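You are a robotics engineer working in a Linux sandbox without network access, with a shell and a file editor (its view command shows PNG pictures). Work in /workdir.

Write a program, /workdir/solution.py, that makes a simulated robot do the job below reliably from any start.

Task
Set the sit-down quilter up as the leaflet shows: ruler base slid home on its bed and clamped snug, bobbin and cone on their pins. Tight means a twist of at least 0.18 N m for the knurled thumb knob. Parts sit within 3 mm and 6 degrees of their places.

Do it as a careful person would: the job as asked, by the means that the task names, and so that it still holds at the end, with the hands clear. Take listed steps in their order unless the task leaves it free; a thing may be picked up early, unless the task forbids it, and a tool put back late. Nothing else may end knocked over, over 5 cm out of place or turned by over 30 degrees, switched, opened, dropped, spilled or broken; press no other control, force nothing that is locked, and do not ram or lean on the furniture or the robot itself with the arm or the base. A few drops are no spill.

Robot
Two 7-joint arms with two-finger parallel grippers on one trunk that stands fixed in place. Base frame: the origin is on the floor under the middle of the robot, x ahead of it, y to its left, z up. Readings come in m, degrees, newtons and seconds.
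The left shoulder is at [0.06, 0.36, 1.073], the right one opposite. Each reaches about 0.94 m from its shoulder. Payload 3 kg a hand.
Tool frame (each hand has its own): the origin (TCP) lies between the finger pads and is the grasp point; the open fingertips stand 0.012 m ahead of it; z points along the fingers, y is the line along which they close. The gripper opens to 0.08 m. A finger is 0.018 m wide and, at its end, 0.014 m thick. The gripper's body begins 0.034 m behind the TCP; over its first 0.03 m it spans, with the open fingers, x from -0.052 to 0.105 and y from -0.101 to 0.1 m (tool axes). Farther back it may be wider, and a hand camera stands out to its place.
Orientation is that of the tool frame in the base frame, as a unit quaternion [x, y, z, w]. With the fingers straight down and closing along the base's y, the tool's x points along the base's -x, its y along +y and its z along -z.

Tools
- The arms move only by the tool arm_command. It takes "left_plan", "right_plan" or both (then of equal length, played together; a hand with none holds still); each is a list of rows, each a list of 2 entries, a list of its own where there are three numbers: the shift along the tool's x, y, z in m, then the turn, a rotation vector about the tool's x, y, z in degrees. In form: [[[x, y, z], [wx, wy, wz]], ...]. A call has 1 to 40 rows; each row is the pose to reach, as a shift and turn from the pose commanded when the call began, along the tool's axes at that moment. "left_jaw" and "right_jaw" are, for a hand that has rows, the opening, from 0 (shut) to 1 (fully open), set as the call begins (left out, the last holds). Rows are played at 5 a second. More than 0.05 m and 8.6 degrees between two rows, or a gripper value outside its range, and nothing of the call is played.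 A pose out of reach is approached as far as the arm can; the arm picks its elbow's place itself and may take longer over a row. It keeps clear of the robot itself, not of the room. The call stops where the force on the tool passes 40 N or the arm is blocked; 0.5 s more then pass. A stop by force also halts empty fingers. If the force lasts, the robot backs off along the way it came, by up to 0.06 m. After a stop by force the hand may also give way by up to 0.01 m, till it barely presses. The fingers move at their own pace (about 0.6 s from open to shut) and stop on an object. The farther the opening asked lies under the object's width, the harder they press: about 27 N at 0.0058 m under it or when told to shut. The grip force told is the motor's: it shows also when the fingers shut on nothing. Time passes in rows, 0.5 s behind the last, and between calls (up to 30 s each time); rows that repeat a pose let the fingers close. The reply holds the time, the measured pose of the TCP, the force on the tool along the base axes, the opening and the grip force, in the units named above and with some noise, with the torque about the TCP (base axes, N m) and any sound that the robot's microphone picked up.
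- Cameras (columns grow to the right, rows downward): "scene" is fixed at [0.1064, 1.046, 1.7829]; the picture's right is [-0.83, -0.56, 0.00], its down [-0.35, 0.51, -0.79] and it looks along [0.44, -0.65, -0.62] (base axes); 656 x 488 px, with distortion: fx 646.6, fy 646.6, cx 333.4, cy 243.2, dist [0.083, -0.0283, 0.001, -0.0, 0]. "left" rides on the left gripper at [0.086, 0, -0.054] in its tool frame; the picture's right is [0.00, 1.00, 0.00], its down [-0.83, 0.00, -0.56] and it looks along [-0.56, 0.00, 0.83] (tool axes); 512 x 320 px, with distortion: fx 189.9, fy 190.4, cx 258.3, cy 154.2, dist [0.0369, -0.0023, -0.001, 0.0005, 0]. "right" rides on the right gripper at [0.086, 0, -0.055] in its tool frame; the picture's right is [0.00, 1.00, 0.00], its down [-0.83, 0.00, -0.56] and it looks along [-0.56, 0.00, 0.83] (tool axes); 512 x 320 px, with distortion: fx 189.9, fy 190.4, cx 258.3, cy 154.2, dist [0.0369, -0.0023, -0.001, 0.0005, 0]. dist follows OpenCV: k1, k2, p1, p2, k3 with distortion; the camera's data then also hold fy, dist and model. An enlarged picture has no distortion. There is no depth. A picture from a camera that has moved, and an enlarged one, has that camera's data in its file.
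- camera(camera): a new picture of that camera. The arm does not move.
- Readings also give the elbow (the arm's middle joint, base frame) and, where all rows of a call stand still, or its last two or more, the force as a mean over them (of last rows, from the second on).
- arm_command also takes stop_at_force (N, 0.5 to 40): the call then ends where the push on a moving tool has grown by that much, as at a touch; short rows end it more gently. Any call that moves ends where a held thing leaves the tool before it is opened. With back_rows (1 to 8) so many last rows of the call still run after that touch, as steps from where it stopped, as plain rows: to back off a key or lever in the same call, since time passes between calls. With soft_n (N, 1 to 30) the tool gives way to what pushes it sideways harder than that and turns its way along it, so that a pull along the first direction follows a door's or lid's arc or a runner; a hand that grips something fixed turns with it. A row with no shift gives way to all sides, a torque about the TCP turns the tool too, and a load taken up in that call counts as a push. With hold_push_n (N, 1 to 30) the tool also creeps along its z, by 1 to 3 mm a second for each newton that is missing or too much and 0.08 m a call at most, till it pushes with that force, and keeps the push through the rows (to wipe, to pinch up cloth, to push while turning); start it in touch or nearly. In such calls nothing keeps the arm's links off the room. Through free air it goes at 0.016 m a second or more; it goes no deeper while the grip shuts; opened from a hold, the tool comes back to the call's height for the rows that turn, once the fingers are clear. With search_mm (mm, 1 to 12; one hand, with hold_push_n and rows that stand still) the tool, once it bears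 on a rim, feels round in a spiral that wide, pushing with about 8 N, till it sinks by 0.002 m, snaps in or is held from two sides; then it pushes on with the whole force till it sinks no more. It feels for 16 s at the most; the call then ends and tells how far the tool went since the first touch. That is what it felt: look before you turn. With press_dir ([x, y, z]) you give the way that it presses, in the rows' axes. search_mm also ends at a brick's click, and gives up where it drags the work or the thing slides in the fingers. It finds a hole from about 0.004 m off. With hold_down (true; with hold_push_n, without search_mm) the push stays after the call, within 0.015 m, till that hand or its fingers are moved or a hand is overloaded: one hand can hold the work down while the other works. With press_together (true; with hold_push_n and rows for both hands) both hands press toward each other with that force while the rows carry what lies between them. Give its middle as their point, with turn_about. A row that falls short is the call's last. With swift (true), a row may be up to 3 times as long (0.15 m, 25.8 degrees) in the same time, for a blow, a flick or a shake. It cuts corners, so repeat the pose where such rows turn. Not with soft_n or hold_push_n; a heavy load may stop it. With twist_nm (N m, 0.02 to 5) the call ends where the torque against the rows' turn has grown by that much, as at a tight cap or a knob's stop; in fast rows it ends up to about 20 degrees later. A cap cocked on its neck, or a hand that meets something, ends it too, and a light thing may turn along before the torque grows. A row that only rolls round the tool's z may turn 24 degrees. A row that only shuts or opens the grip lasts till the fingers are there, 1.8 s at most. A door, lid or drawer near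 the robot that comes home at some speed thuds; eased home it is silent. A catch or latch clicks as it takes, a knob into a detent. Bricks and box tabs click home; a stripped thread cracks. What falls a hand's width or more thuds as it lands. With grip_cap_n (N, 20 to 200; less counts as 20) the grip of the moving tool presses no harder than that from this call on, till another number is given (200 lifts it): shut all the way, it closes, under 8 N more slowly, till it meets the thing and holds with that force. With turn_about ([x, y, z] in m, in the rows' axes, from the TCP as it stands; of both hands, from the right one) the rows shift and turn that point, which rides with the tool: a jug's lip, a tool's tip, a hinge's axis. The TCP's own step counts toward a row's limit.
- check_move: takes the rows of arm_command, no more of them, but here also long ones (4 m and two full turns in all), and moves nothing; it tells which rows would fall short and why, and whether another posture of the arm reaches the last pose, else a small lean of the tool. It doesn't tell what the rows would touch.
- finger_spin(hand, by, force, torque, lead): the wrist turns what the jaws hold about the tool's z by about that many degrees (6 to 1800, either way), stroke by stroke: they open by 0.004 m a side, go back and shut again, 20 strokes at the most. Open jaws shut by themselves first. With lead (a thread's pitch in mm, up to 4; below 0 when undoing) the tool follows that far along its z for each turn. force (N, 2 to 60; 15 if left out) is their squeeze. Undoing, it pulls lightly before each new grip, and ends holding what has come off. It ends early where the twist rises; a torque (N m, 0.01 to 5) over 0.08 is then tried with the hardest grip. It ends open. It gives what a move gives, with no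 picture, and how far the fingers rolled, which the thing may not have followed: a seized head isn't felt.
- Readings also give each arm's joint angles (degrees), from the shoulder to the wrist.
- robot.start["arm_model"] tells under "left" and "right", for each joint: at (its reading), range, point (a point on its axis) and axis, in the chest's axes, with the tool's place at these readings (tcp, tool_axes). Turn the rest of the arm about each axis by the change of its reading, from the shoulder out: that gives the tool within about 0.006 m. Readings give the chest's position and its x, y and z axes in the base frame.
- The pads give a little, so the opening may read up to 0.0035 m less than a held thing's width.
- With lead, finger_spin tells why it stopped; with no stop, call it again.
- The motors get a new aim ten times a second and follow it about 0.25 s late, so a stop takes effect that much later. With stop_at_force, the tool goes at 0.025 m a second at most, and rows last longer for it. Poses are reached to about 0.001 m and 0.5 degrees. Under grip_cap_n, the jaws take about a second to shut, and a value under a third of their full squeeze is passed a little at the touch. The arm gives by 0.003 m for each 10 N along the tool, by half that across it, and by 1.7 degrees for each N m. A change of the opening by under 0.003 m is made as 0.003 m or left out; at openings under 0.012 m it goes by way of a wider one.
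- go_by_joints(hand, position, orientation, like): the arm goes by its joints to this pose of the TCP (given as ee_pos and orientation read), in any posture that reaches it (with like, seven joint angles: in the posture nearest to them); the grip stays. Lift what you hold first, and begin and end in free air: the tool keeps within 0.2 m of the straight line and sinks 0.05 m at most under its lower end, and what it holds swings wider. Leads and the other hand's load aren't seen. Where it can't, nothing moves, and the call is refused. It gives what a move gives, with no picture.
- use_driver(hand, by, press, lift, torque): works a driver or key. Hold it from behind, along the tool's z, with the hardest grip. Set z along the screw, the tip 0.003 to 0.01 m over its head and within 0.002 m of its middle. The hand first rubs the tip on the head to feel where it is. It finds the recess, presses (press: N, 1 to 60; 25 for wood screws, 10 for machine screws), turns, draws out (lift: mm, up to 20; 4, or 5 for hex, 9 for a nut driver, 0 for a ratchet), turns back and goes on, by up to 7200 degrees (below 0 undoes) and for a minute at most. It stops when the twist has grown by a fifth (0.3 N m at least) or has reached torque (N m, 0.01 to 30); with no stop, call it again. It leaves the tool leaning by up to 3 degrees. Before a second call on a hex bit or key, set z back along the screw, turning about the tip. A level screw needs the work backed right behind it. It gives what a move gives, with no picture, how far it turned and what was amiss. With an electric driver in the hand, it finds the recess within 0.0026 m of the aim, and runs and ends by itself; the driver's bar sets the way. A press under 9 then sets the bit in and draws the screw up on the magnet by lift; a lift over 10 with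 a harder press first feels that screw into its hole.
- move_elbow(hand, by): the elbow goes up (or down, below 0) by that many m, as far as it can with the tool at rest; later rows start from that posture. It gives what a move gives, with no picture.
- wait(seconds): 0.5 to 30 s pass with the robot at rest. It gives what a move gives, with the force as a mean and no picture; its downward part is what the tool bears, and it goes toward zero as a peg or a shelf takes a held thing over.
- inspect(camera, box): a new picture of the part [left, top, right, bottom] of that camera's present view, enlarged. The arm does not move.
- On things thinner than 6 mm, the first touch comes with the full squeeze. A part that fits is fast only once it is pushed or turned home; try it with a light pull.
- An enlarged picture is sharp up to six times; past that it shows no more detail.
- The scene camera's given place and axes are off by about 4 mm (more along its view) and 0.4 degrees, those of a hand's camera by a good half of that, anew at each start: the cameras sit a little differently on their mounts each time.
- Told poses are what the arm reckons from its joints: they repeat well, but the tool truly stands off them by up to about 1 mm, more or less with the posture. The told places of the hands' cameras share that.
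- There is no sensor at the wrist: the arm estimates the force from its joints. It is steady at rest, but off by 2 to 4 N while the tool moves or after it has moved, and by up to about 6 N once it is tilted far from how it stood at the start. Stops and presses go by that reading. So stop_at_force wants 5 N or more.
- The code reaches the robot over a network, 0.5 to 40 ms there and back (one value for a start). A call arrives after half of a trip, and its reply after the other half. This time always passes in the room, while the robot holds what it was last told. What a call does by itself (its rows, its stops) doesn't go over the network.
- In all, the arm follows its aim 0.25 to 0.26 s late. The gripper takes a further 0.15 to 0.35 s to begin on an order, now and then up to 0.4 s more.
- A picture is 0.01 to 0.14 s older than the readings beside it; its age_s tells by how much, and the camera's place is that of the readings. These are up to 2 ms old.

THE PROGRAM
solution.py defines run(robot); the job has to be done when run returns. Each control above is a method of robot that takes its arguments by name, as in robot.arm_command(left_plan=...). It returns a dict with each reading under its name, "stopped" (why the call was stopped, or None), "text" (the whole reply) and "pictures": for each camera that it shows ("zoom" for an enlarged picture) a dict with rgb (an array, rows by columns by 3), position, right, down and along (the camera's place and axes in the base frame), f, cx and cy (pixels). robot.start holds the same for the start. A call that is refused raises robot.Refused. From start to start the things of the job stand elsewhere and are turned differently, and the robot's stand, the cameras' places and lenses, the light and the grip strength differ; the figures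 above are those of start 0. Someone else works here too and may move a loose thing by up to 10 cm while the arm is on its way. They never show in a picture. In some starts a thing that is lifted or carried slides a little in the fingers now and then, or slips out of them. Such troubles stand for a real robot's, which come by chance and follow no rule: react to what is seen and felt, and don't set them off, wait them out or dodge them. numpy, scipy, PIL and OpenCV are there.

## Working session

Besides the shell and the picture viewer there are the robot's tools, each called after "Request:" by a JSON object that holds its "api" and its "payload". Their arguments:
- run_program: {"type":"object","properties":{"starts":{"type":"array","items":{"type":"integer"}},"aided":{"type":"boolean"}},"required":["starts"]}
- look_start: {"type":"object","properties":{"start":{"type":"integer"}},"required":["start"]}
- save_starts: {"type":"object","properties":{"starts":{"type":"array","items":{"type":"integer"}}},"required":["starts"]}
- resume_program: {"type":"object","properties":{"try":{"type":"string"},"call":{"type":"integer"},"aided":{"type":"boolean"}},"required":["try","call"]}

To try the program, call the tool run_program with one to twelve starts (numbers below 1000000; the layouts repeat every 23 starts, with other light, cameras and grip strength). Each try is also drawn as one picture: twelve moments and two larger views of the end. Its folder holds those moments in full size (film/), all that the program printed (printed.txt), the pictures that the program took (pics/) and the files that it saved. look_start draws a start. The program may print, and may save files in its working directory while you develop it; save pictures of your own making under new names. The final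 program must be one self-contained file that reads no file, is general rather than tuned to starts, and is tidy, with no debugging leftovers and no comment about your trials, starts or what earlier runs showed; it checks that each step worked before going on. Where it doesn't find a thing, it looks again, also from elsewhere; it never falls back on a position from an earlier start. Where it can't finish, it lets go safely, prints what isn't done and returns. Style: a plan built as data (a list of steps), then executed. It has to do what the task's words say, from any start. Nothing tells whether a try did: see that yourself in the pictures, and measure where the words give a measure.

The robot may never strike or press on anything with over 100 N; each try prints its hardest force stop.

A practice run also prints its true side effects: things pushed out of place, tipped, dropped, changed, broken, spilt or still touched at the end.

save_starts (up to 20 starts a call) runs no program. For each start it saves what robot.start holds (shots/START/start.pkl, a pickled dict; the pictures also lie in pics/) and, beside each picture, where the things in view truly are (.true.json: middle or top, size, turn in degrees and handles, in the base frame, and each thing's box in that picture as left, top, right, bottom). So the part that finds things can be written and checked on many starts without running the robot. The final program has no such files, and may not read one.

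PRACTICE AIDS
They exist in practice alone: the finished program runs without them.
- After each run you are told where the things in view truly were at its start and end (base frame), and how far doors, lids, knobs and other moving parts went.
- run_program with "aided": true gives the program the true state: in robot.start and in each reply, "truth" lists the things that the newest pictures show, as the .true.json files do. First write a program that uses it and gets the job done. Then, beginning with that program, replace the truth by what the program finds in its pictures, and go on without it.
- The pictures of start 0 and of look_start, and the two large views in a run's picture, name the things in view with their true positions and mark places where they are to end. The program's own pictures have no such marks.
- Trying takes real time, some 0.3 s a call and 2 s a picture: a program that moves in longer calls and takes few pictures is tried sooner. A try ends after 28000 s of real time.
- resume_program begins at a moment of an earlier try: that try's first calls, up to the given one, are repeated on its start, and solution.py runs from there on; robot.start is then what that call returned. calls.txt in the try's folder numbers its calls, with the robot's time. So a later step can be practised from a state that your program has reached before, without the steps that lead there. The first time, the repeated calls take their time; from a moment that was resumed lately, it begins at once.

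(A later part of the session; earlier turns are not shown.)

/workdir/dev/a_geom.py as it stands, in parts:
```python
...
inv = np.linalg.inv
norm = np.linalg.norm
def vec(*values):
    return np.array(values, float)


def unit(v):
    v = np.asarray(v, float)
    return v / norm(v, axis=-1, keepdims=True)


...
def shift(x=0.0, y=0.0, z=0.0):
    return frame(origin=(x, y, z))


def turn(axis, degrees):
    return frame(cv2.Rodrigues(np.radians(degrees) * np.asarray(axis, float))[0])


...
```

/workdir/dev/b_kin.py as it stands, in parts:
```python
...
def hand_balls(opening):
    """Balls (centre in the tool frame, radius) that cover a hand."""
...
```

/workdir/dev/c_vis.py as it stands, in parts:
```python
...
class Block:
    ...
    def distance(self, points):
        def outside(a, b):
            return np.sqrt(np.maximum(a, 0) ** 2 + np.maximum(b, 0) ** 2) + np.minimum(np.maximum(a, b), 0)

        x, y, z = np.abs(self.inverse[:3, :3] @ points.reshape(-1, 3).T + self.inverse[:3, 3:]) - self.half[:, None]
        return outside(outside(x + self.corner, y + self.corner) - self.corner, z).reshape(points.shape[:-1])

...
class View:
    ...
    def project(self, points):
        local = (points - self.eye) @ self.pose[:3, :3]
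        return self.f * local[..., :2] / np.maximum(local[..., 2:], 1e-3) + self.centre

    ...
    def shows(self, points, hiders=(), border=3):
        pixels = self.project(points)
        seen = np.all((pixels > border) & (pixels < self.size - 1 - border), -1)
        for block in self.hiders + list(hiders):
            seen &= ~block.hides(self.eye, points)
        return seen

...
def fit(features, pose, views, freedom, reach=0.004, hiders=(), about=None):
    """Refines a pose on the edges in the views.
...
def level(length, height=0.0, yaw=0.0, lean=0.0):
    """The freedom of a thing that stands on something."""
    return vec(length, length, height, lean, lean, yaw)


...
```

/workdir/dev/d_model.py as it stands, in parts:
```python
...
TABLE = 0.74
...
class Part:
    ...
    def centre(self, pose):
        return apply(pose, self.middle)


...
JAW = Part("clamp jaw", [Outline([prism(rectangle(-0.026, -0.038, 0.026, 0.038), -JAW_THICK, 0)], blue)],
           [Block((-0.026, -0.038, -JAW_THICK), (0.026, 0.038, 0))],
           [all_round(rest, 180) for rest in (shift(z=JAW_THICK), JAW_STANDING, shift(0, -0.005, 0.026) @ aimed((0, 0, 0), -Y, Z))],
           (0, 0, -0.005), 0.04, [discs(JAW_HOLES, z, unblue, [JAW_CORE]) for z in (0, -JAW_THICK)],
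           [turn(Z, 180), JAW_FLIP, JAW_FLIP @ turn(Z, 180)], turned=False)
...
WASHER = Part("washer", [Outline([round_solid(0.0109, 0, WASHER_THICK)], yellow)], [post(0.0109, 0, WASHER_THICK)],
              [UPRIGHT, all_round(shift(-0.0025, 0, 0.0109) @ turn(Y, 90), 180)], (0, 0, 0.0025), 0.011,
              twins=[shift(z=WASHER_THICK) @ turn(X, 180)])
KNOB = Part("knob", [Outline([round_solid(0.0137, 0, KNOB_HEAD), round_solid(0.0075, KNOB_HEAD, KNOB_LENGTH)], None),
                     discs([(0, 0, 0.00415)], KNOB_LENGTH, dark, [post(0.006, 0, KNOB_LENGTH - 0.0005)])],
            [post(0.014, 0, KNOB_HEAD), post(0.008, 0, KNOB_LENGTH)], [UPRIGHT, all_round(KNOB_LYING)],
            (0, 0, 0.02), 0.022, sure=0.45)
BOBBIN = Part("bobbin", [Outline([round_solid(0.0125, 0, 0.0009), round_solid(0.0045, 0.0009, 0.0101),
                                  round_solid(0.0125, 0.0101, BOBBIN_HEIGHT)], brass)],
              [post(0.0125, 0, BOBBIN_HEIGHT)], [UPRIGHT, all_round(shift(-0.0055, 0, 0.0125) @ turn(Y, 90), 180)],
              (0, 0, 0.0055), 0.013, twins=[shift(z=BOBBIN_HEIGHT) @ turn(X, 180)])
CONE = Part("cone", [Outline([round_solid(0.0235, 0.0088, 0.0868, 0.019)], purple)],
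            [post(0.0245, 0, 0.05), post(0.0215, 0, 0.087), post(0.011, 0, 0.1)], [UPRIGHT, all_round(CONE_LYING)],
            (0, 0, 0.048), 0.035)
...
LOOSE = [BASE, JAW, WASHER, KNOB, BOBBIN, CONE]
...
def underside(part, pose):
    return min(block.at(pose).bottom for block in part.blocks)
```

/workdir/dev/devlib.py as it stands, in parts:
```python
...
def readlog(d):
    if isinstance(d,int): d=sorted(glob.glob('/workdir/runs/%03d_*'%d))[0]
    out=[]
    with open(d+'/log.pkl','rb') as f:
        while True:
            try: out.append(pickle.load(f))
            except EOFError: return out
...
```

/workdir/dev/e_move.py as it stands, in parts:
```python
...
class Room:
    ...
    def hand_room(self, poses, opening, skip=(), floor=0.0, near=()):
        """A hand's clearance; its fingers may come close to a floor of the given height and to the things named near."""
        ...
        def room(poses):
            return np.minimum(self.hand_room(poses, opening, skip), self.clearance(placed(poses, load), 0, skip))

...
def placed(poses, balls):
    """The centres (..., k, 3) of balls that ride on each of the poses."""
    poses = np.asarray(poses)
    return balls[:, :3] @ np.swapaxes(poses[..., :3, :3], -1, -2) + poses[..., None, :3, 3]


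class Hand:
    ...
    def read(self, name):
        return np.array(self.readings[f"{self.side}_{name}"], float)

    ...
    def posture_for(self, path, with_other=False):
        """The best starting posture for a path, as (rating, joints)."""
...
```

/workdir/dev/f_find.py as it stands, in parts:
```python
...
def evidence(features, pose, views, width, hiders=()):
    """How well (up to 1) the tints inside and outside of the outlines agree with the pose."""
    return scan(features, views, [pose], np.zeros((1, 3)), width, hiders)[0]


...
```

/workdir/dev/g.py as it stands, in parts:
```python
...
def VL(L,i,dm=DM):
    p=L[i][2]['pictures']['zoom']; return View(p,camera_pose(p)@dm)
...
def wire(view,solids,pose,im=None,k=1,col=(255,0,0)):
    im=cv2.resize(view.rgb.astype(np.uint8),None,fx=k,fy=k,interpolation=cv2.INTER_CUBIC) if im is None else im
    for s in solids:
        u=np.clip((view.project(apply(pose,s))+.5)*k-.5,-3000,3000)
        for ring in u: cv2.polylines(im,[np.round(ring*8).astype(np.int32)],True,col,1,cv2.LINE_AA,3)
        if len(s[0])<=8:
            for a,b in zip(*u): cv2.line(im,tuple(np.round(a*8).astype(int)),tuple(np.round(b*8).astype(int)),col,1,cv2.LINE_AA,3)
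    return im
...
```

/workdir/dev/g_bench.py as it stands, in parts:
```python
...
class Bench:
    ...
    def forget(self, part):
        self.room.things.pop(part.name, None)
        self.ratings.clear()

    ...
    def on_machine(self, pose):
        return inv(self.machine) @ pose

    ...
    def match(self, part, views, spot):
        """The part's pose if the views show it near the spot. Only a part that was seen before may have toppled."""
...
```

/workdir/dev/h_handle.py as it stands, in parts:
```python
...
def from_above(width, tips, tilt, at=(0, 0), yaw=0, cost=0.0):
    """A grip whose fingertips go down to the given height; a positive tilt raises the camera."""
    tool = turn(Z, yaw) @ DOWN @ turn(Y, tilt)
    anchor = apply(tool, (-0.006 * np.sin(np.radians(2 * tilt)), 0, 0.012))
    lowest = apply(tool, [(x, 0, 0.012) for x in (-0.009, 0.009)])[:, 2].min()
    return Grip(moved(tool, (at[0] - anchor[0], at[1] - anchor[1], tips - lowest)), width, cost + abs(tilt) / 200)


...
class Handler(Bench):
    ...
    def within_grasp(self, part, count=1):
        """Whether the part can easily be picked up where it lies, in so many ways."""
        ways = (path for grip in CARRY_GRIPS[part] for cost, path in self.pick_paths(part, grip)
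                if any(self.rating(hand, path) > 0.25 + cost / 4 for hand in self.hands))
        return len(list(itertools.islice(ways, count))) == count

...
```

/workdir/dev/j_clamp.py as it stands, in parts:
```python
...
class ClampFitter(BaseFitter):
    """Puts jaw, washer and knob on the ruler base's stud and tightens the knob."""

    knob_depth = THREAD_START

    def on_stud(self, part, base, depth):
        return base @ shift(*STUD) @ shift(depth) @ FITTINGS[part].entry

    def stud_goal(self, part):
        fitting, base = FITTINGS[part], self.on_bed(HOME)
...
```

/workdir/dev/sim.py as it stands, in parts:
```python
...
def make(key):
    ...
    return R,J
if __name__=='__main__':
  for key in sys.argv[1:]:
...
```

View /workdir/pics/a.png

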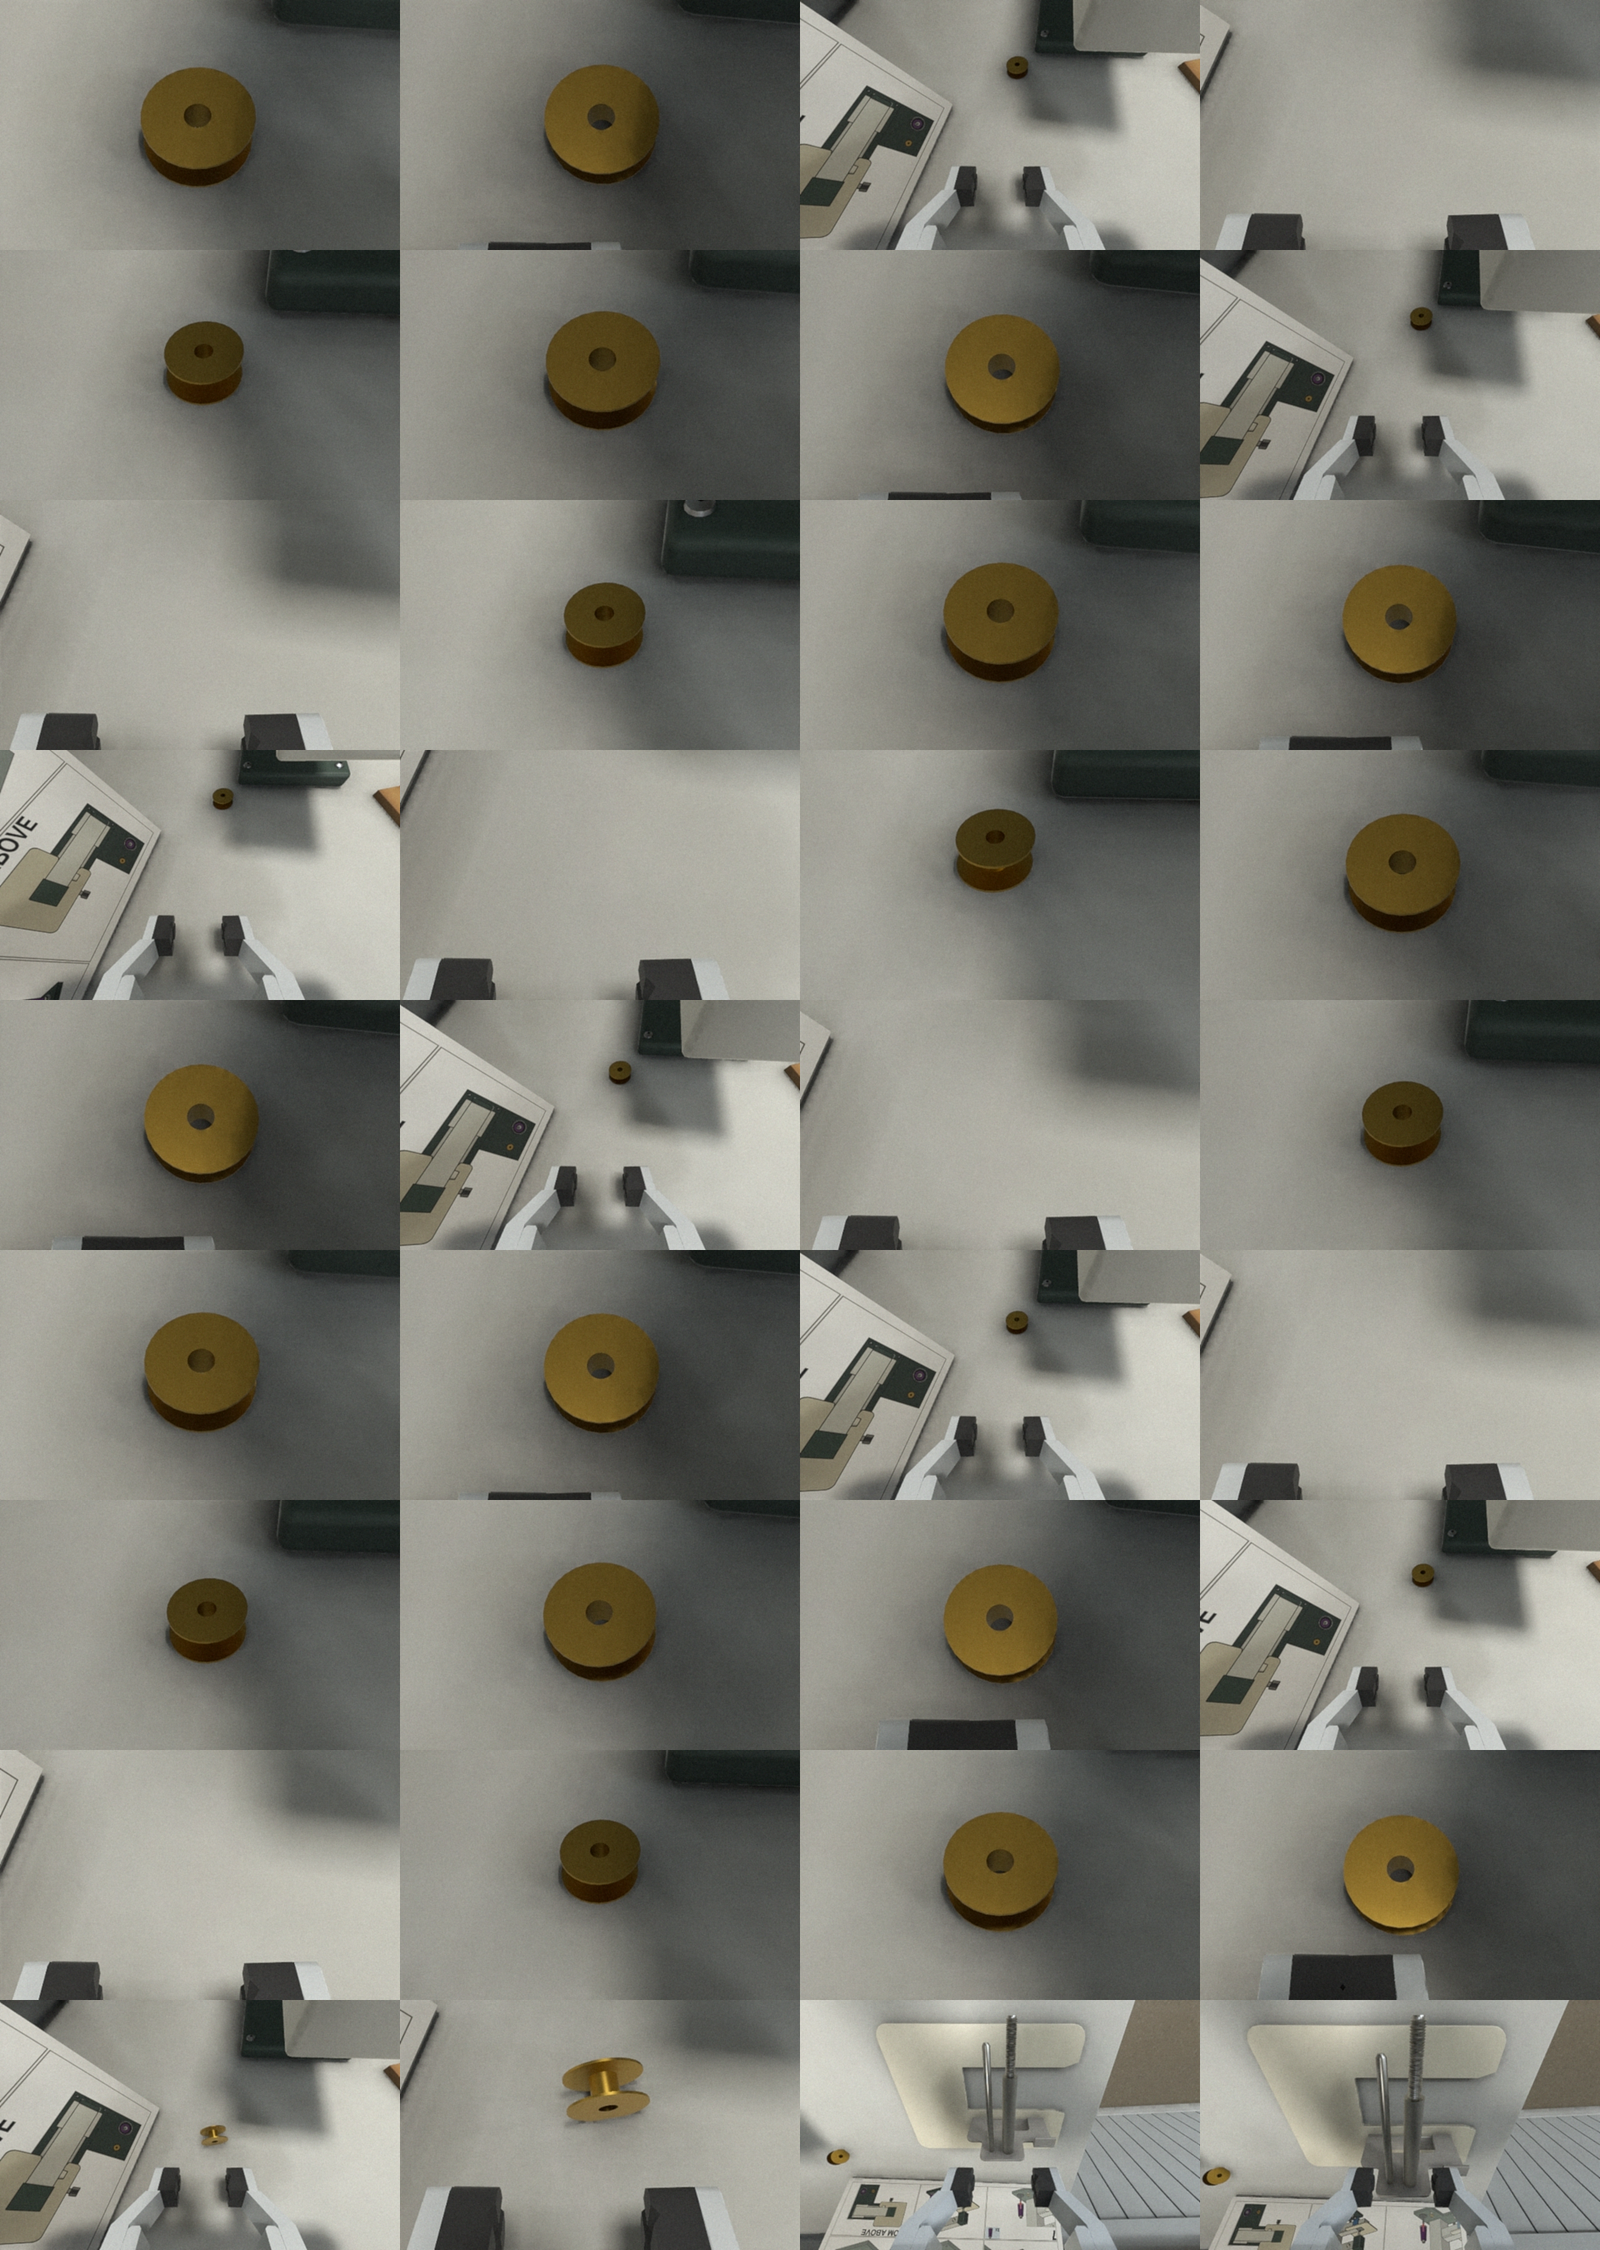

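```bash
cd /workdir/runs; grep -H "^drag" 0[45]*_start*/trace.txt | cut -c1-130 | grep -v 054_start26 | tail -20;  grep -A16 -m1 "^drag bobbin" 052_start3/trace.txt | grep -v "go_ " | cut -c1-170 | head -14; echo; grep -A14 "^drag" 054_start24/trace.txt | grep -E "^drag|stop_at_force|close" | cut -c1-170; sed -n '/^def hand_balls/,/^$/p' ../dev/b_kin.py
```

```text
047_start10/trace.txt:drag bobbin right 0.52 [-0.   -0.04 -0.  ] [[0.99, -0.1, 0.0], [0.08, 0.74, -0.67]]
047_start10/trace.txt:drag bobbin right 0.42 [-0.   -0.04 -0.  ] [[0.99, -0.1, 0.0], [0.08, 0.74, -0.67]]
047_start10/trace.txt:drag bobbin right 0.44 [-0.   -0.04 -0.  ] [[0.99, -0.1, 0.0], [0.08, 0.74, -0.67]]
047_start10/trace.txt:drag bobbin right 0.42 [-0.   -0.04 -0.  ] [[0.99, -0.1, 0.0], [0.08, 0.74, -0.67]]
047_start10/trace.txt:drag bobbin right 0.61 [-0.   -0.04 -0.  ] [[0.98, -0.17, 0.12], [0.21, 0.72, -0.66]]
047_start3/trace.txt:drag bobbin left 0.3 [0.   0.08 0.  ] [[-0.98, -0.17, -0.12], [0.21, -0.82, -0.53]]
052_start10/trace.txt:drag bobbin right 0.54 [-0.   -0.04 -0.  ] [[0.99, -0.1, 0.0], [0.08, 0.74, -0.67]]
052_start10/trace.txt:drag bobbin right 0.45 [-0.   -0.04 -0.  ] [[0.99, -0.1, 0.0], [0.08, 0.74, -0.67]]
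052_start10/trace.txt:drag bobbin right 0.43 [-0.   -0.04 -0.  ] [[0.98, -0.17, 0.12], [0.21, 0.72, -0.66]]
052_start3/trace.txt:drag bobbin left 0.31 [0.   0.08 0.  ] [[-0.98, -0.17, -0.12], [0.21, -0.82, -0.53]]
052_start3/trace.txt:drag bobbin left 0.49 [0.02 0.03 0.  ] [[-0.95, -0.31, 0.0], [0.25, -0.77, -0.59]]
052_start3/trace.txt:drag bobbin left 0.63 [0.02 0.03 0.  ] [[-0.95, -0.31, 0.0], [0.25, -0.77, -0.59]]
052_start3/trace.txt:drag bobbin left 0.71 [0.02 0.03 0.  ] [[-0.89, -0.44, -0.12], [0.42, -0.7, -0.58]]
052_start7/trace.txt:drag bobbin left 0.79 [-0.    0.04  0.  ] [[0.64, -0.77, 0.0], [0.62, 0.52, -0.59]]
053_start10/trace.txt:drag bobbin right 0.52 [-0.   -0.04 -0.  ] [[0.99, -0.1, 0.0], [0.08, 0.74, -0.67]]
053_start3/trace.txt:drag bobbin left 0.32 [0.   0.08 0.  ] [[-0.98, -0.17, -0.12], [0.21, -0.82, -0.53]]
053_start5/trace.txt:drag clamp jaw left 1.0 [ 0.04 -0.    0.  ] [[0.69, -0.72, 0.0], [0.46, 0.45, -0.77]]
054_start24/trace.txt:drag knob left 1.0 [-0.01  0.04  0.  ] [[0.21, -0.98, 0.0], [0.63, 0.13, -0.77]]
054_start24/trace.txt:drag clamp jaw right 0.95 [0.02 0.03 0.  ] [[1.0, -0.03, 0.0], [0.01, 0.42, -0.91]]
054_start24/trace.txt:drag clamp jaw right 1.0 [0.04 0.01 0.  ] [[0.53, -0.85, 0.0], [0.55, 0.34, -0.77]]
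drag bobbin left 0.31 [0.   0.08 0.  ] [[-0.98, -0.17, -0.12], [0.21, -0.82, -0.53]]
[111] arm l6 t154 [0.5855,-0.0341,0.7916] F[-2.4,3.35,-2.61] M[-0.46,-0.25,0.25] g0.0/15.9 q[-17,76,65,89,-48,64,-91] {'left_jaw': 0.0} 
[118] arm l3 t166 [0.8613,0.1199,0.7842] F[-2.4,-0.68,-2.03] M[-0.24,-0.29,0.15] g0.0/15.8 q[-9,82,38,51,30,43,69] {'left_jaw': 0.0} 
  close bobbin 0.98 1.0 [-0.0011  0.0012  0.0002]
[120] arm l4 t168 [0.8594,0.0881,0.7741] F[-1.79,1.3,-0.84] M[-0.21,-0.34,0.34] g0.0/15.9 q[-5,84,38,46,30,42,70]  
  close bobbin 0.86 1.0 [ 0.0001 -0.0001 -0.0001]
[122] arm l6 t170 [0.8595,0.0625,0.7676] F[-3.68,4.03,-0.69] M[-0.33,-0.3,0.14] g0.0/16.0 q[0,88,38,39,29,43,72] {'stop_at_force': 8} STOP stopped in row 6 (left hand): t
       ["stopped in row 6 (left hand): the force on the tool changed by as much as was asked; the commanded pose now lies on the row's line, as far along as the tool got"
[123] arm l12 t172 [0.8599,0.0625,0.7663] F[-2.3,-0.9,0.4] M[-0.13,-0.2,0.28] g0.0/15.9 q[0,89,37,38,29,44,73] {'stop_at_force': 7} STOP stopped in row 7 (left hand): the
       ["stopped in row 7 (left hand): the force on the tool changed by as much as was asked; the commanded pose now lies on the row's line, as far along as the tool got"
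[124] arm l19 t176 [0.8611,0.1425,0.7644] F[-2.9,0.56,-0.55] M[-0.21,-0.36,0.25] g0.0/15.7 q[-10,84,37,49,31,45,67] {'stop_at_force': 20} 

drag knob left 1.0 [-0.01  0.04  0.  ] [[0.21, -0.98, 0.0], [0.63, 0.13, -0.77]]
  close knob 0.76 0.67 [ 0.0002 -0.0006  0.0001]
  close knob 0.73 0.57 [-0.0001 -0.0001 -0.0003]
[71] arm l6 t123 [0.5743,0.1079,0.7843] F[0.67,1.02,-0.64] M[-0.2,0.15,-0.13] g0.0/24.7 q[57,37,-32,121,-104,9,-31] {'stop_at_force': 8} 
[72] arm l13 t125 [0.5748,0.1073,0.7825] F[1.6,1.9,-0.6] M[-0.23,0.13,-0.08] g0.0/25.0 q[57,38,-32,120,-105,9,-30] {'stop_at_force': 7} STOP stopped in row 7 (left hand):
drag clamp jaw right 0.95 [0.02 0.03 0.  ] [[1.0, -0.03, 0.0], [0.01, 0.42, -0.91]]
  close clamp jaw 0.99 0.99 [-0.0002  0.0003 -0.0001]
  close clamp jaw 0.99 0.97 [-0.     -0.     -0.0003]
[286] arm r6 t509 [0.5717,-0.4701,0.7667] F[0.18,-1.32,0.0] M[0.14,-0.16,0.05] g0.0/26.0 q[-47,36,29,125,14,32,58] {'stop_at_force': 8} 
[287] arm r13 t511 [0.5718,-0.4704,0.7649] F[0.3,-1.7,0.3] M[0.12,-0.14,0.04] g0.0/26.3 q[-47,36,28,125,14,31,58] {'stop_at_force': 7} STOP stopped in row 5 (right hand):
drag clamp jaw right 1.0 [0.04 0.01 0.  ] [[0.53, -0.85, 0.0], [0.55, 0.34, -0.77]]
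  close clamp jaw 0.96 0.9 [ 0.0007 -0.0001 -0.0002]
  close clamp jaw 1.0 0.76 [-0.0001 -0.0001  0.0001]
[302] arm r6 t543 [0.5873,-0.4445,0.767] F[0.47,-1.06,0.83] M[0.26,-0.16,0.16] g0.0/26.0 q[-72,58,57,138,29,-17,80] {'stop_at_force': 8} 
[303] arm r13 t545 [0.5872,-0.4449,0.7654] F[-1.0,-1.7,-0.1] M[0.38,-0.3,0.11] g0.0/27.2 q[-72,58,57,138,29,-17,80] {'stop_at_force': 7} STOP stopped in row 6 (right hand
[304] arm r11 t547 [0.612,-0.4381,0.7653] F[1.4,-1.3,8.6] M[0.4,-0.12,0.07] g0.0/26.3 q[-68,58,56,134,30,-16,80] {'stop_at_force': 20} STOP stopped in row 8 (right hand):
def hand_balls(opening):
    """Balls (centre in the tool frame, radius) that cover a hand."""
    balls = [(0, y, z, r) for y in np.linspace(-0.082, 0.082, 11)
             for z, r in ((-0.053, 0.021), (-0.069, 0.021), (-0.085, 0.021))]
    balls += [(0, 0, -0.115, 0.034), (0, 0, -0.14, 0.045)]
    balls += [(-0.04, y, z, 0.0135) for y in (-0.006, 0.006) for z in (-0.052, -0.072)]
    balls += [(0.0905, 0, -0.061, 0.021), (0.065, 0, -0.075, 0.011), (0.048, 0, -0.084, 0.011),
              (0.03, 0, -0.093, 0.011)]
    for side in (-1, 1):
        y = opening / 2
        balls += [(0, side * 0.045, -0.125, 0.03), (0, side * 0.07, -0.12, 0.022), (0, side * 0.09, -0.11, 0.012)]
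        balls += [(x, side * (y + 0.007), z, 0.0068) for x in (-0.003, 0.003) for z in (0.0052, -0.003)]
        balls += [(0, side * (y + 0.012), -0.015, 0.009), (0, side * (y + 0.016), -0.028, 0.011)]
    return np.array(balls)
```

```bash
cd /workdir/dev; cat > t79.py <<'EOF'
exec(open('g.py').read())
import re
for run in sys.argv[1:]:
    d='/workdir/runs/'+run; L=D.readlog(d); T=open(d+'/trace.txt').read().split('\n')
    for j,l in enumerate(T):
        if not l.startswith('drag'): continue
        part=[p for p in LOOSE if l.startswith('drag '+p.name)][0]; side='left' if ' left ' in l else 'right'
        n=[int(re.match(r'\[(\d+)\]',x).group(1)) for x in T[j:j+40] if "'stop_at_force': 20" in x]
        if not n: continue
        n=n[0]; pos=lambda i:np.array(L[i][2][side+'_ee_pos']); F=lambda i:np.array(L[i][2].get(side+'_mean force',L[i][2][side+'_force']))
        R=Rotation.from_quat(L[n][2][side+'_orientation']).as_matrix()
        def where(rng,h0):
            for i in rng:
                if L[i][0]=='inspect':
                    v=VL(L,i); 
                    if v.f<400: continue
                    best=(0,None)
                    for s in (h0,h0+pos(n)-pos(n-1),h0+0.5*(pos(n)-pos(n-1))):
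                        if v.shows(s): best=max(best,match(part,part.stances[0],v,s,TABLE,[]),key=lambda b:b[0])
                    if best[0]>0.5: return part.centre(best[1])
        tip=pos(n-1)+R@vec(-0.009,0,0.012); tip[2]=0.746
        a=where(range(n-2,n-8,-1),tip); b=where(range(n+1,n+9),tip)
        if a is None: continue
        way=pos(n)-pos(n-1); u=unit(way*(1,1,0))
        print(run,part.name,'tilt %d'%np.degrees(np.arccos(-R[2,2])),'roll %d'%np.degrees(np.arcsin(R[2,1])),'corner ahead of centre %.1f'%((tip-a)@u*1000),'z at stop %.1f'%((pos(n-1)+R@vec(-0.009,0,0.012))[2]*1000-740),'way %.0f dz %.1f'%(norm(way)*1000,way[2]*1000),'moved',None if b is None else np.round((b-a)[:2]*1000),'dF',np.round(F(n)-F(n+1),1))
EOF
python3 t79.py 047_start10 047_start3 052_start10 052_start3 052_start7 053_start10 053_start3 054_start26 054_start24 2>&1 | tail -40
```

```text
047_start3 bobbin tilt 58 roll -6 corner ahead of centre 4.0 z at stop 12.5 way 79 dz -3.1 moved [-1. 55.] dF [ 0.1 -1.8  0.2]
052_start10 bobbin tilt 48 roll 0 corner ahead of centre 2.9 z at stop 11.5 way 39 dz -2.6 moved [-0. -2.] dF [-0.8  0.6  1. ]
052_start3 bobbin tilt 58 roll -7 corner ahead of centre 4.3 z at stop 12.4 way 80 dz -1.9 moved [-1. 40.] dF [-0.5  0.2  2.3]
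052_start3 bobbin tilt 53 roll 0 corner ahead of centre 2.0 z at stop 11.0 way 39 dz -3.1 moved [3. 3.] dF [-0.1 -0.5  1.8]
052_start3 bobbin tilt 54 roll 0 corner ahead of centre 1.5 z at stop 11.2 way 40 dz -2.9 moved [8. 4.] dF [-1.5  0.2 -0.1]
052_start3 bobbin tilt 54 roll -6 corner ahead of centre 8.4 z at stop 12.5 way 38 dz -0.4 moved [18. 30.] dF [-0.8 -1.3  9. ]
053_start3 bobbin tilt 58 roll -7 corner ahead of centre 3.4 z at stop 12.3 way 80 dz -3.6 moved None dF [-1.3  1.5  2.4]
054_start26 bobbin tilt 58 roll -6 corner ahead of centre 10.7 z at stop 13.0 way 80 dz -2.5 moved [ 3. -5.] dF [2.5 0.9 0.9]
054_start26 bobbin tilt 58 roll -7 corner ahead of centre 11.1 z at stop 13.1 way 80 dz -2.7 moved [-2. -2.] dF [-0.6  0.2  0.7]
054_start26 bobbin tilt 58 roll -6 corner ahead of centre 10.9 z at stop 12.9 way 119 dz -1.9 moved [-1.  5.] dF [ 0.3 -1.4  0.9]
054_start26 bobbin tilt 57 roll -6 corner ahead of centre 9.6 z at stop 13.2 way 80 dz -2.7 moved [1. 2.] dF [0.6 0.2 1. ]
054_start26 bobbin tilt 58 roll -7 corner ahead of centre 11.3 z at stop 12.8 way 80 dz -2.9 moved [2. 3.] dF [-0.2 -0.9  0.5]
054_start26 bobbin tilt 58 roll -7 corner ahead of centre 11.5 z at stop 12.9 way 80 dz -3.3 moved [-2.  5.] dF [-0.1 -0.7  0.7]
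054_start26 bobbin tilt 58 roll -7 corner ahead of centre 2.7 z at stop 12.8 way 79 dz -2.5 moved None dF [ 0.6 -1.2  0.2]
```

```bash
cd /workdir/dev; cat > t80.py <<'EOF'
import sys; args=sys.argv[1:]; src=open('sim.py').read(); exec(src[:src.index("if __name__")])
def best(J,part,tips,opening,rolls=(0,-7,7),step=4):
    top=shift(*J.poses[part][:3,3]); out=(0,)
    for roll in rolls:
        keys=[(t,y) for t in (0,25,-28,40,48,54,58,62) for y in range(0,360,step)]
        tools=[top@turn(Z,y)@shift(z=tips)@turn(X,roll)@from_above(0,0,t).pose for t,y in keys]
        rooms=J.room.hand_room(tools,opening,(part.name,))
        for i in np.argsort(-rooms)[:min(np.sum(rooms>0.002),25)]:
            if min(rooms[i]/0.012,1)<=out[0]: break
            for h in J.hands:
                r=min(rooms[i]/0.012,h.posture_for([tools[i]])[0])
                if r>out[0]: out=(round(r,2),h.side[0],roll,*keys[i],round(rooms[i]*1000,1))
    return out
if __name__=='__main__':
  for key in args:
    R,J=make(key); 
    for p in (CONE,KNOB): J.forget(p)
    print(key,np.round(J.on_machine(J.poses[BOBBIN])[:2,3],3),J.within_grasp(BOBBIN))
    for tips,op in ((0.0012,0.036),(0.005,0.034),(0.007,0.034),(0.011,0)):
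        print('   ',tips,best(J,BOBBIN,tips,op),best(J,BOBBIN,tips,op,(0,)))
EOF
python3 t80.py 3 7 8 10
```

```text
3 [ 0.073 -0.053] False
    0.0012 (0,) (0,)
    0.005 (0,) (0,)
    0.007 (0,) (0,)
    0.011 (0,) (0,)
7 [-0.077 -0.058] True
    0.0012 (np.float64(0.28), 'l', 0, 48, 108, np.float64(3.4)) (np.float64(0.28), 'l', 0, 48, 108, np.float64(3.4))
    0.005 (np.float64(0.6), 'l', 0, 48, 112, np.float64(7.2)) (np.float64(0.6), 'l', 0, 48, 112, np.float64(7.2))
    0.007 (np.float64(0.77), 'l', 0, 48, 124, np.float64(9.2)) (np.float64(0.77), 'l', 0, 48, 124, np.float64(9.2))
    0.011 (np.float64(0.96), 'r', -7, 48, 132, np.float64(11.5)) (np.float64(0.84), 'l', 0, 54, 120, np.float64(10.0))
8 [-0.093 -0.206] False
    0.0012 (np.float64(0.28), 'r', 0, 48, 124, np.float64(3.4)) (np.float64(0.28), 'r', 0, 48, 124, np.float64(3.4))
    0.005 (np.float64(0.39), 'l', 0, 48, 124, np.float64(4.6)) (np.float64(0.39), 'l', 0, 48, 124, np.float64(4.6))
    0.007 (np.float64(0.5), 'r', 0, 54, 124, np.float64(6.0)) (np.float64(0.5), 'r', 0, 54, 124, np.float64(6.0))
    0.011 (np.float64(1.0), 'r', 0, 48, 136, np.float64(13.2)) (np.float64(1.0), 'r', 0, 48, 136, np.float64(13.2))
10 [ 0.079 -0.377] False
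    0.0012 (0,) (0,)
    0.005 (0,) (0,)
    0.007 (0,) (0,)
    0.011 (0,) (0,)
```

```bash
cd /workdir/dev; cat > t81.py <<'EOF'
import sys; args=sys.argv[1:]; src=open('sim.py').read(); exec(src[:src.index("if __name__")])
def best(J,part,tips,opening,rolls=(0,-7,7),step=4):
    top=shift(*J.poses[part][:3,3]); out=[]
    for roll in rolls:
        keys=[(t,y) for t in (0,25,-28,40,44,48,51,54,58,62) for y in range(0,360,step)]
        tools=[top@turn(Z,y)@shift(z=tips)@turn(X,roll)@from_above(0,0,t).pose for t,y in keys]
        rooms=J.room.hand_room(tools,opening,(part.name,))
        for i in np.argsort(-rooms)[:min(np.sum(rooms>0.0),150)]:
            for h in J.hands:
                r=h.posture_for([tools[i]])[0]
                if r>0.1: out.append((round(min(r,rooms[i]/0.012),2),h.side[0],roll,*keys[i],'room',round(rooms[i]*1000,1),'arm',round(r,2),tools[i]))
    out.sort(key=lambda o:-o[0])
    if out:
        T=out[0][-1]; B=hand_balls(opening); C=placed(T,B); lim=[]
        for n,bl in J.room.things.items():
            if n==part.name: continue
            for k,b in enumerate(bl):
                d=b.distance(C)-B[:,3]
                if d.min()<0.008: lim.append((n,k,round(d.min()*1000,1),np.round(B[d.argmin(),:3]*1000).tolist()))
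        return len(out),[float(x) if not isinstance(x,str) else x for x in out[0][:-1]],lim
for key in args:
    R,J=make(key); 
    for p in (CONE,KNOB): J.forget(p)
    print(key,np.round(J.on_machine(J.poses[BOBBIN])[:2,3],3),J.within_grasp(BOBBIN))
    for tips,op in ((0.004,0.034),(0.007,0.034),(0.011,0)):
        print('   ',tips,str(best(J,BOBBIN,tips,op,(0,-4,4,-8,8))).replace('np.float64',''),flush=True)
EOF
(python3 t81.py 3 > /tmp/o1.txt &); python3 t81.py 10; sleep 3; cat /tmp/o1.txt
```

```text
10 [ 0.079 -0.377] False
    0.004 None
    0.007 None
    0.011 (29, [0.5, 'r', -8.0, 54.0, 256.0, 'room', 6.0, 'arm', 0.94], [('machine', 1, (7.8), [0.0, -82.0, -53.0]), ('machine', 6, (6.0), [-3.0, -7.0, 5.0])])
3 [ 0.073 -0.053] False
    0.004 (3, [0.22, 'l', -4.0, 54.0, 100.0, 'room', 2.6, 'arm', 0.66], [('table', 0, (2.6), [-40.0, 6.0, -52.0]), ('machine', 0, (3.4), [90.0, 0.0, -61.0])])
    0.007 (6, [0.23, 'l', -4.0, 54.0, 100.0, 'room', 2.8, 'arm', 0.66], [('table', 0, (5.6), [-40.0, 6.0, -52.0]), ('machine', 0, (2.8), [0.0, 66.0, -85.0])])
    0.011 (6, [0.16, 'l', -4.0, 58.0, 100.0, 'room', 1.9, 'arm', 0.88], [('table', 0, (4.7), [-40.0, 6.0, -52.0]), ('machine', 0, (1.9), [90.0, 0.0, -61.0])])
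```

```bash
cd /workdir/dev; cat > t82.py <<'EOF'
exec(open('g.py').read())
import time,re
def free(part,pose,views,hiders=(),n=6,tilt=20):
    c=shift(*part.centre(pose)); out=[]
    for k in range(n):
        seed=shift(z=0.004)@c@turn(turn(Z,360*k/n)[:3,0],tilt)@inv(c)@pose
        P=seed
        for reach in (0.006,0.002): P,s=fit(part.features,P,views,level(0.006,0.006,10,15),reach,hiders,shift(*part.centre(P)))
        out.append((s,P))
    return sorted(out,key=lambda o:-o[0])
def truth(L,i,name):
    for j in range(i,0,-1):
        for t in L[j][2].get('truth') or []:
            if name in t['name']: return np.array(t.get('middle',t.get('centre')))
if __name__=='__main__':
  ims=[]
  for run,part,name,idx in (('054_start23',WASHER,'washer',(330,333,334)),('054_start26',JAW,'jaw',(441,443,456,457)),('054_start26',WASHER,'washer',(443,457)),('054_start26',KNOB,'knob',(443,457)),('054_start28',JAW,'jaw',(91,100,102))):
    L=D.readlog('/workdir/runs/'+run)
    for i in idx:
        if L[i][0]!='inspect': print(i,L[i][0]); continue
        v=VL(L,i); T=truth(L,i,name); b=(0,None)
        for st in part.stances:
            for h in (TABLE,TABLE+0.008,TABLE+0.016): b=max(b,match(part,st,v,T,h,[]),key=lambda b:b[0])
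        if b[1] is None: print(run,name,i,'none'); continue
        t=time.time(); F=free(part,b[1],[v]); s,P=F[0]; t=time.time()-t
        print(run,name,i,'level %.2f'%b[0],'free',np.round([f[0] for f in F],2),'ev %.2f'%evidence(part.features[:1],P,[v],0.0015),'err',np.round((part.centre(P)-T)*1000,1),'axis',np.round(P[:3,2],2),'under %.1f'%((underside(part,P)-TABLE)*1000),'%.1fs'%t)
        im=wire(v,part.features[0].solids,P); u=v.project(part.centre(P)).astype(int); r=int(1.6*part.radius*v.f/norm(T-v.eye))
        im=cv2.copyMakeBorder(im,200,200,200,200,0); ims.append(cv2.resize(im[u[1]+200-r:u[1]+200+r,u[0]+200-r:u[0]+200+r],(200,200)))
  while len(ims)%7: ims.append(ims[0]*0)
  cv2.imwrite('/workdir/pics/a.png',np.vstack([np.hstack(ims[k:k+7]) for k in range(0,len(ims),7)])[...,::-1])
EOF
python3 t82.py
```

```text
054_start23 washer 330 level 0.48 free [0.96 0.96 0.96 0.95 0.93 0.93] ev 0.98 err [ 3.5  1.3 -2.6] axis [ 0.96  0.15 -0.25] under 4.3 0.3s
054_start23 washer 333 level 0.43 free [0.94 0.93 0.91 0.9  0.84 0.83] ev 0.98 err [ 3.6  1.3 -2.7] axis [-0.94 -0.03  0.34] under 4.2 0.3s
054_start23 washer 334 level 0.45 free [0.95 0.92 0.91 0.9  0.9  0.89] ev 0.98 err [ 3.7  1.4 -2.7] axis [ 0.95  0.13 -0.29] under 4.2 0.3s
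054_start26 jaw 441 level 0.52 free [0.72 0.6  0.51 0.39 0.37 0.3 ] ev 0.73 err [-16.5   8.8  27.3] axis [-0.95 -0.33 -0.02] under -0.6 0.1s
054_start26 jaw 443 level 0.49 free [0.83 0.63 0.5  0.33 0.32 0.29] ev 0.79 err [-16.6  11.1  26.7] axis [-0.95 -0.3  -0.02] under 0.2 0.1s
054_start26 jaw 456 level 0.18 free [0.39 0.39 0.38 0.21 0.2  0.19] ev 0.38 err [ 2.1 -3.9 11.6] axis [-0.24 -0.14  0.96] under 11.6 0.2s
054_start26 jaw 457 level 0.19 free [0.34 0.34 0.31 0.2  0.2  0.19] ev 0.37 err [10.5 -1.   3. ] axis [-0.27 -0.17  0.95] under 1.7 0.1s
054_start26 washer 443 level 0.49 free [1.   1.   1.   0.74 0.73 0.65] ev 0.97 err [-5.2  5.5 13.5] axis [ 0.77  0.56 -0.31] under 19.4 0.2s
054_start26 washer 457 level 0.20 free [0.47 0.47 0.41 0.4  0.37 0.25] ev 0.38 err [1.5 2.7 4. ] axis [0.16 0.06 0.98] under 16.6 0.2s
054_start26 knob 443 level 0.78 free [0.96 0.96 0.95 0.77 0.71 0.69] ev 0.85 err [-4.2  5.1  3. ] axis [0.86 0.5  0.13] under 1.5 0.4s
054_start26 knob 457 level 0.56 free [0.76 0.76 0.75 0.74 0.74 0.73] ev 0.72 err [-3.5 -2.1 -0. ] axis [0.88 0.48 0.04] under 0.2 0.5s
054_start28 jaw 91 level 0.64 free [0.94 0.93 0.92 0.84 0.64 0.63] ev 0.96 err [ 2.7  2.6 -2.8] axis [ 0.37 -0.17 -0.92] under -14.3 0.2s
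054_start28 jaw 100 level 0.39 free [0.92 0.91 0.9  0.65 0.65 0.64] ev 0.98 err [ 2.8 -1.1 -1.8] axis [ 0.32 -0.01 -0.95] under -11.4 0.2s
054_start28 jaw 102 level 0.43 free [0.95 0.95 0.73 0.7  0.63 0.51] ev 0.98 err [ 2.6 -1.4 -1.3] axis [ 0.31 -0.01 -0.95] under -10.2 0.3s
```

View /workdir/pics/a.png

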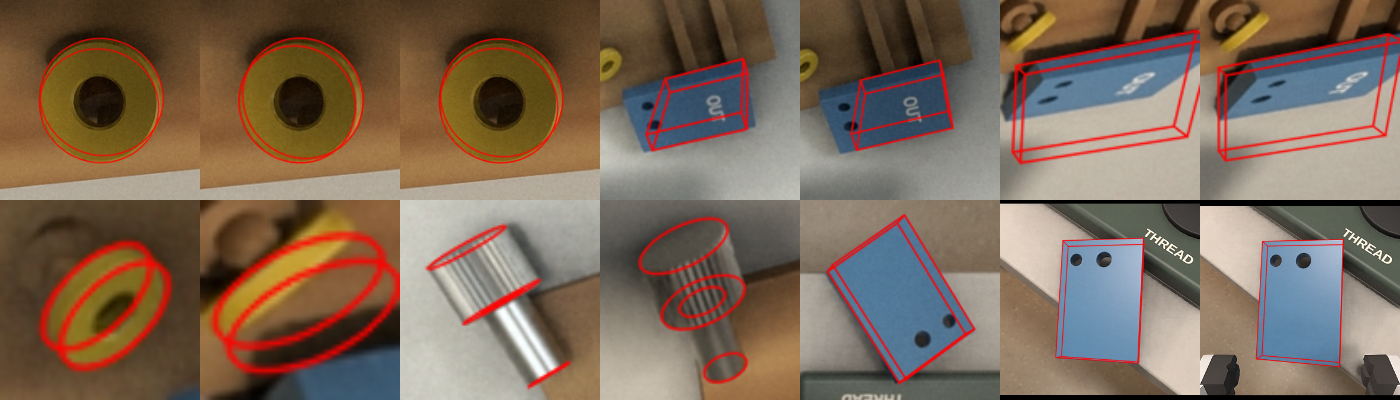

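```bash
cd /workdir/runs; cat 047_start*/trace.txt 052_start*/trace.txt 053_start*/trace.txt 054_start{24,26,28,30,31,32,33}/trace.txt | grep "^  close" | sed 's/clamp jaw/jaw/; s/ruler base/base/' | awk '{a[$2]=a[$2]" "int($3*100)} END{for(k in a) print k, a[k]}' | python3 -c "
import sys
for l in sys.stdin:
    k,*v=l.split(); v=sorted(map(int,v)); print(k,len(v),v[:22],'median',v[len(v)//2])
"; cd ../dev; sed -n '/^class Kinematics/,$p' b_kin.py | head -120 | grep -n "def \|\"\"\"" 
```

```text
washer 50 [8, 9, 10, 12, 12, 13, 15, 16, 44, 56, 60, 61, 63, 64, 65, 66, 69, 70, 75, 79, 81, 84] median 85
base 58 [85, 86, 86, 86, 87, 87, 87, 87, 88, 88, 88, 88, 88, 89, 89, 89, 89, 89, 90, 90, 91, 92] median 94
bobbin 81 [5, 51, 55, 67, 68, 75, 75, 79, 80, 81, 81, 83, 83, 84, 86, 86, 86, 86, 86, 88, 88, 88] median 95
jaw 65 [10, 38, 45, 46, 52, 53, 55, 56, 56, 67, 81, 94, 95, 96, 96, 96, 97, 97, 97, 98, 98, 98] median 100
cone 44 [82, 85, 85, 85, 86, 86, 87, 87, 87, 88, 88, 88, 88, 88, 88, 88, 88, 88, 89, 89, 89, 89] median 89
knob 86 [10, 13, 56, 59, 60, 60, 60, 62, 62, 62, 64, 64, 64, 64, 64, 65, 66, 67, 67, 67, 67, 68] median 76
2:    """One arm. The left one is worked out as the mirror image of the right one."""
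4:    def __init__(self, start, side):
12:    def frames(self, joints):
13:        """Link frames (n, 7, 4, 4), unmirrored and from the shoulder, for joint readings (n, 7)."""
22:    def tool(self, joints):
25:    def local(self, pose):
28:    def balls(self, joints):
29:        """Centres (n, k, 3) of the arm's balls in the base frame."""
33:    def margin(self, joints):
34:        """Degrees left to the nearest joint limit or to the stretched elbow."""
38:    def solutions(self, pose, step=6.0):
39:        """All postures that reach the pose, for a sweep of the last joint."""
69:    def follow(self, joints, poses):
70:        """Postures (n, steps, 7) that n starting postures pass when the tool follows the poses."""
88:def signed(a, b, axis):
```

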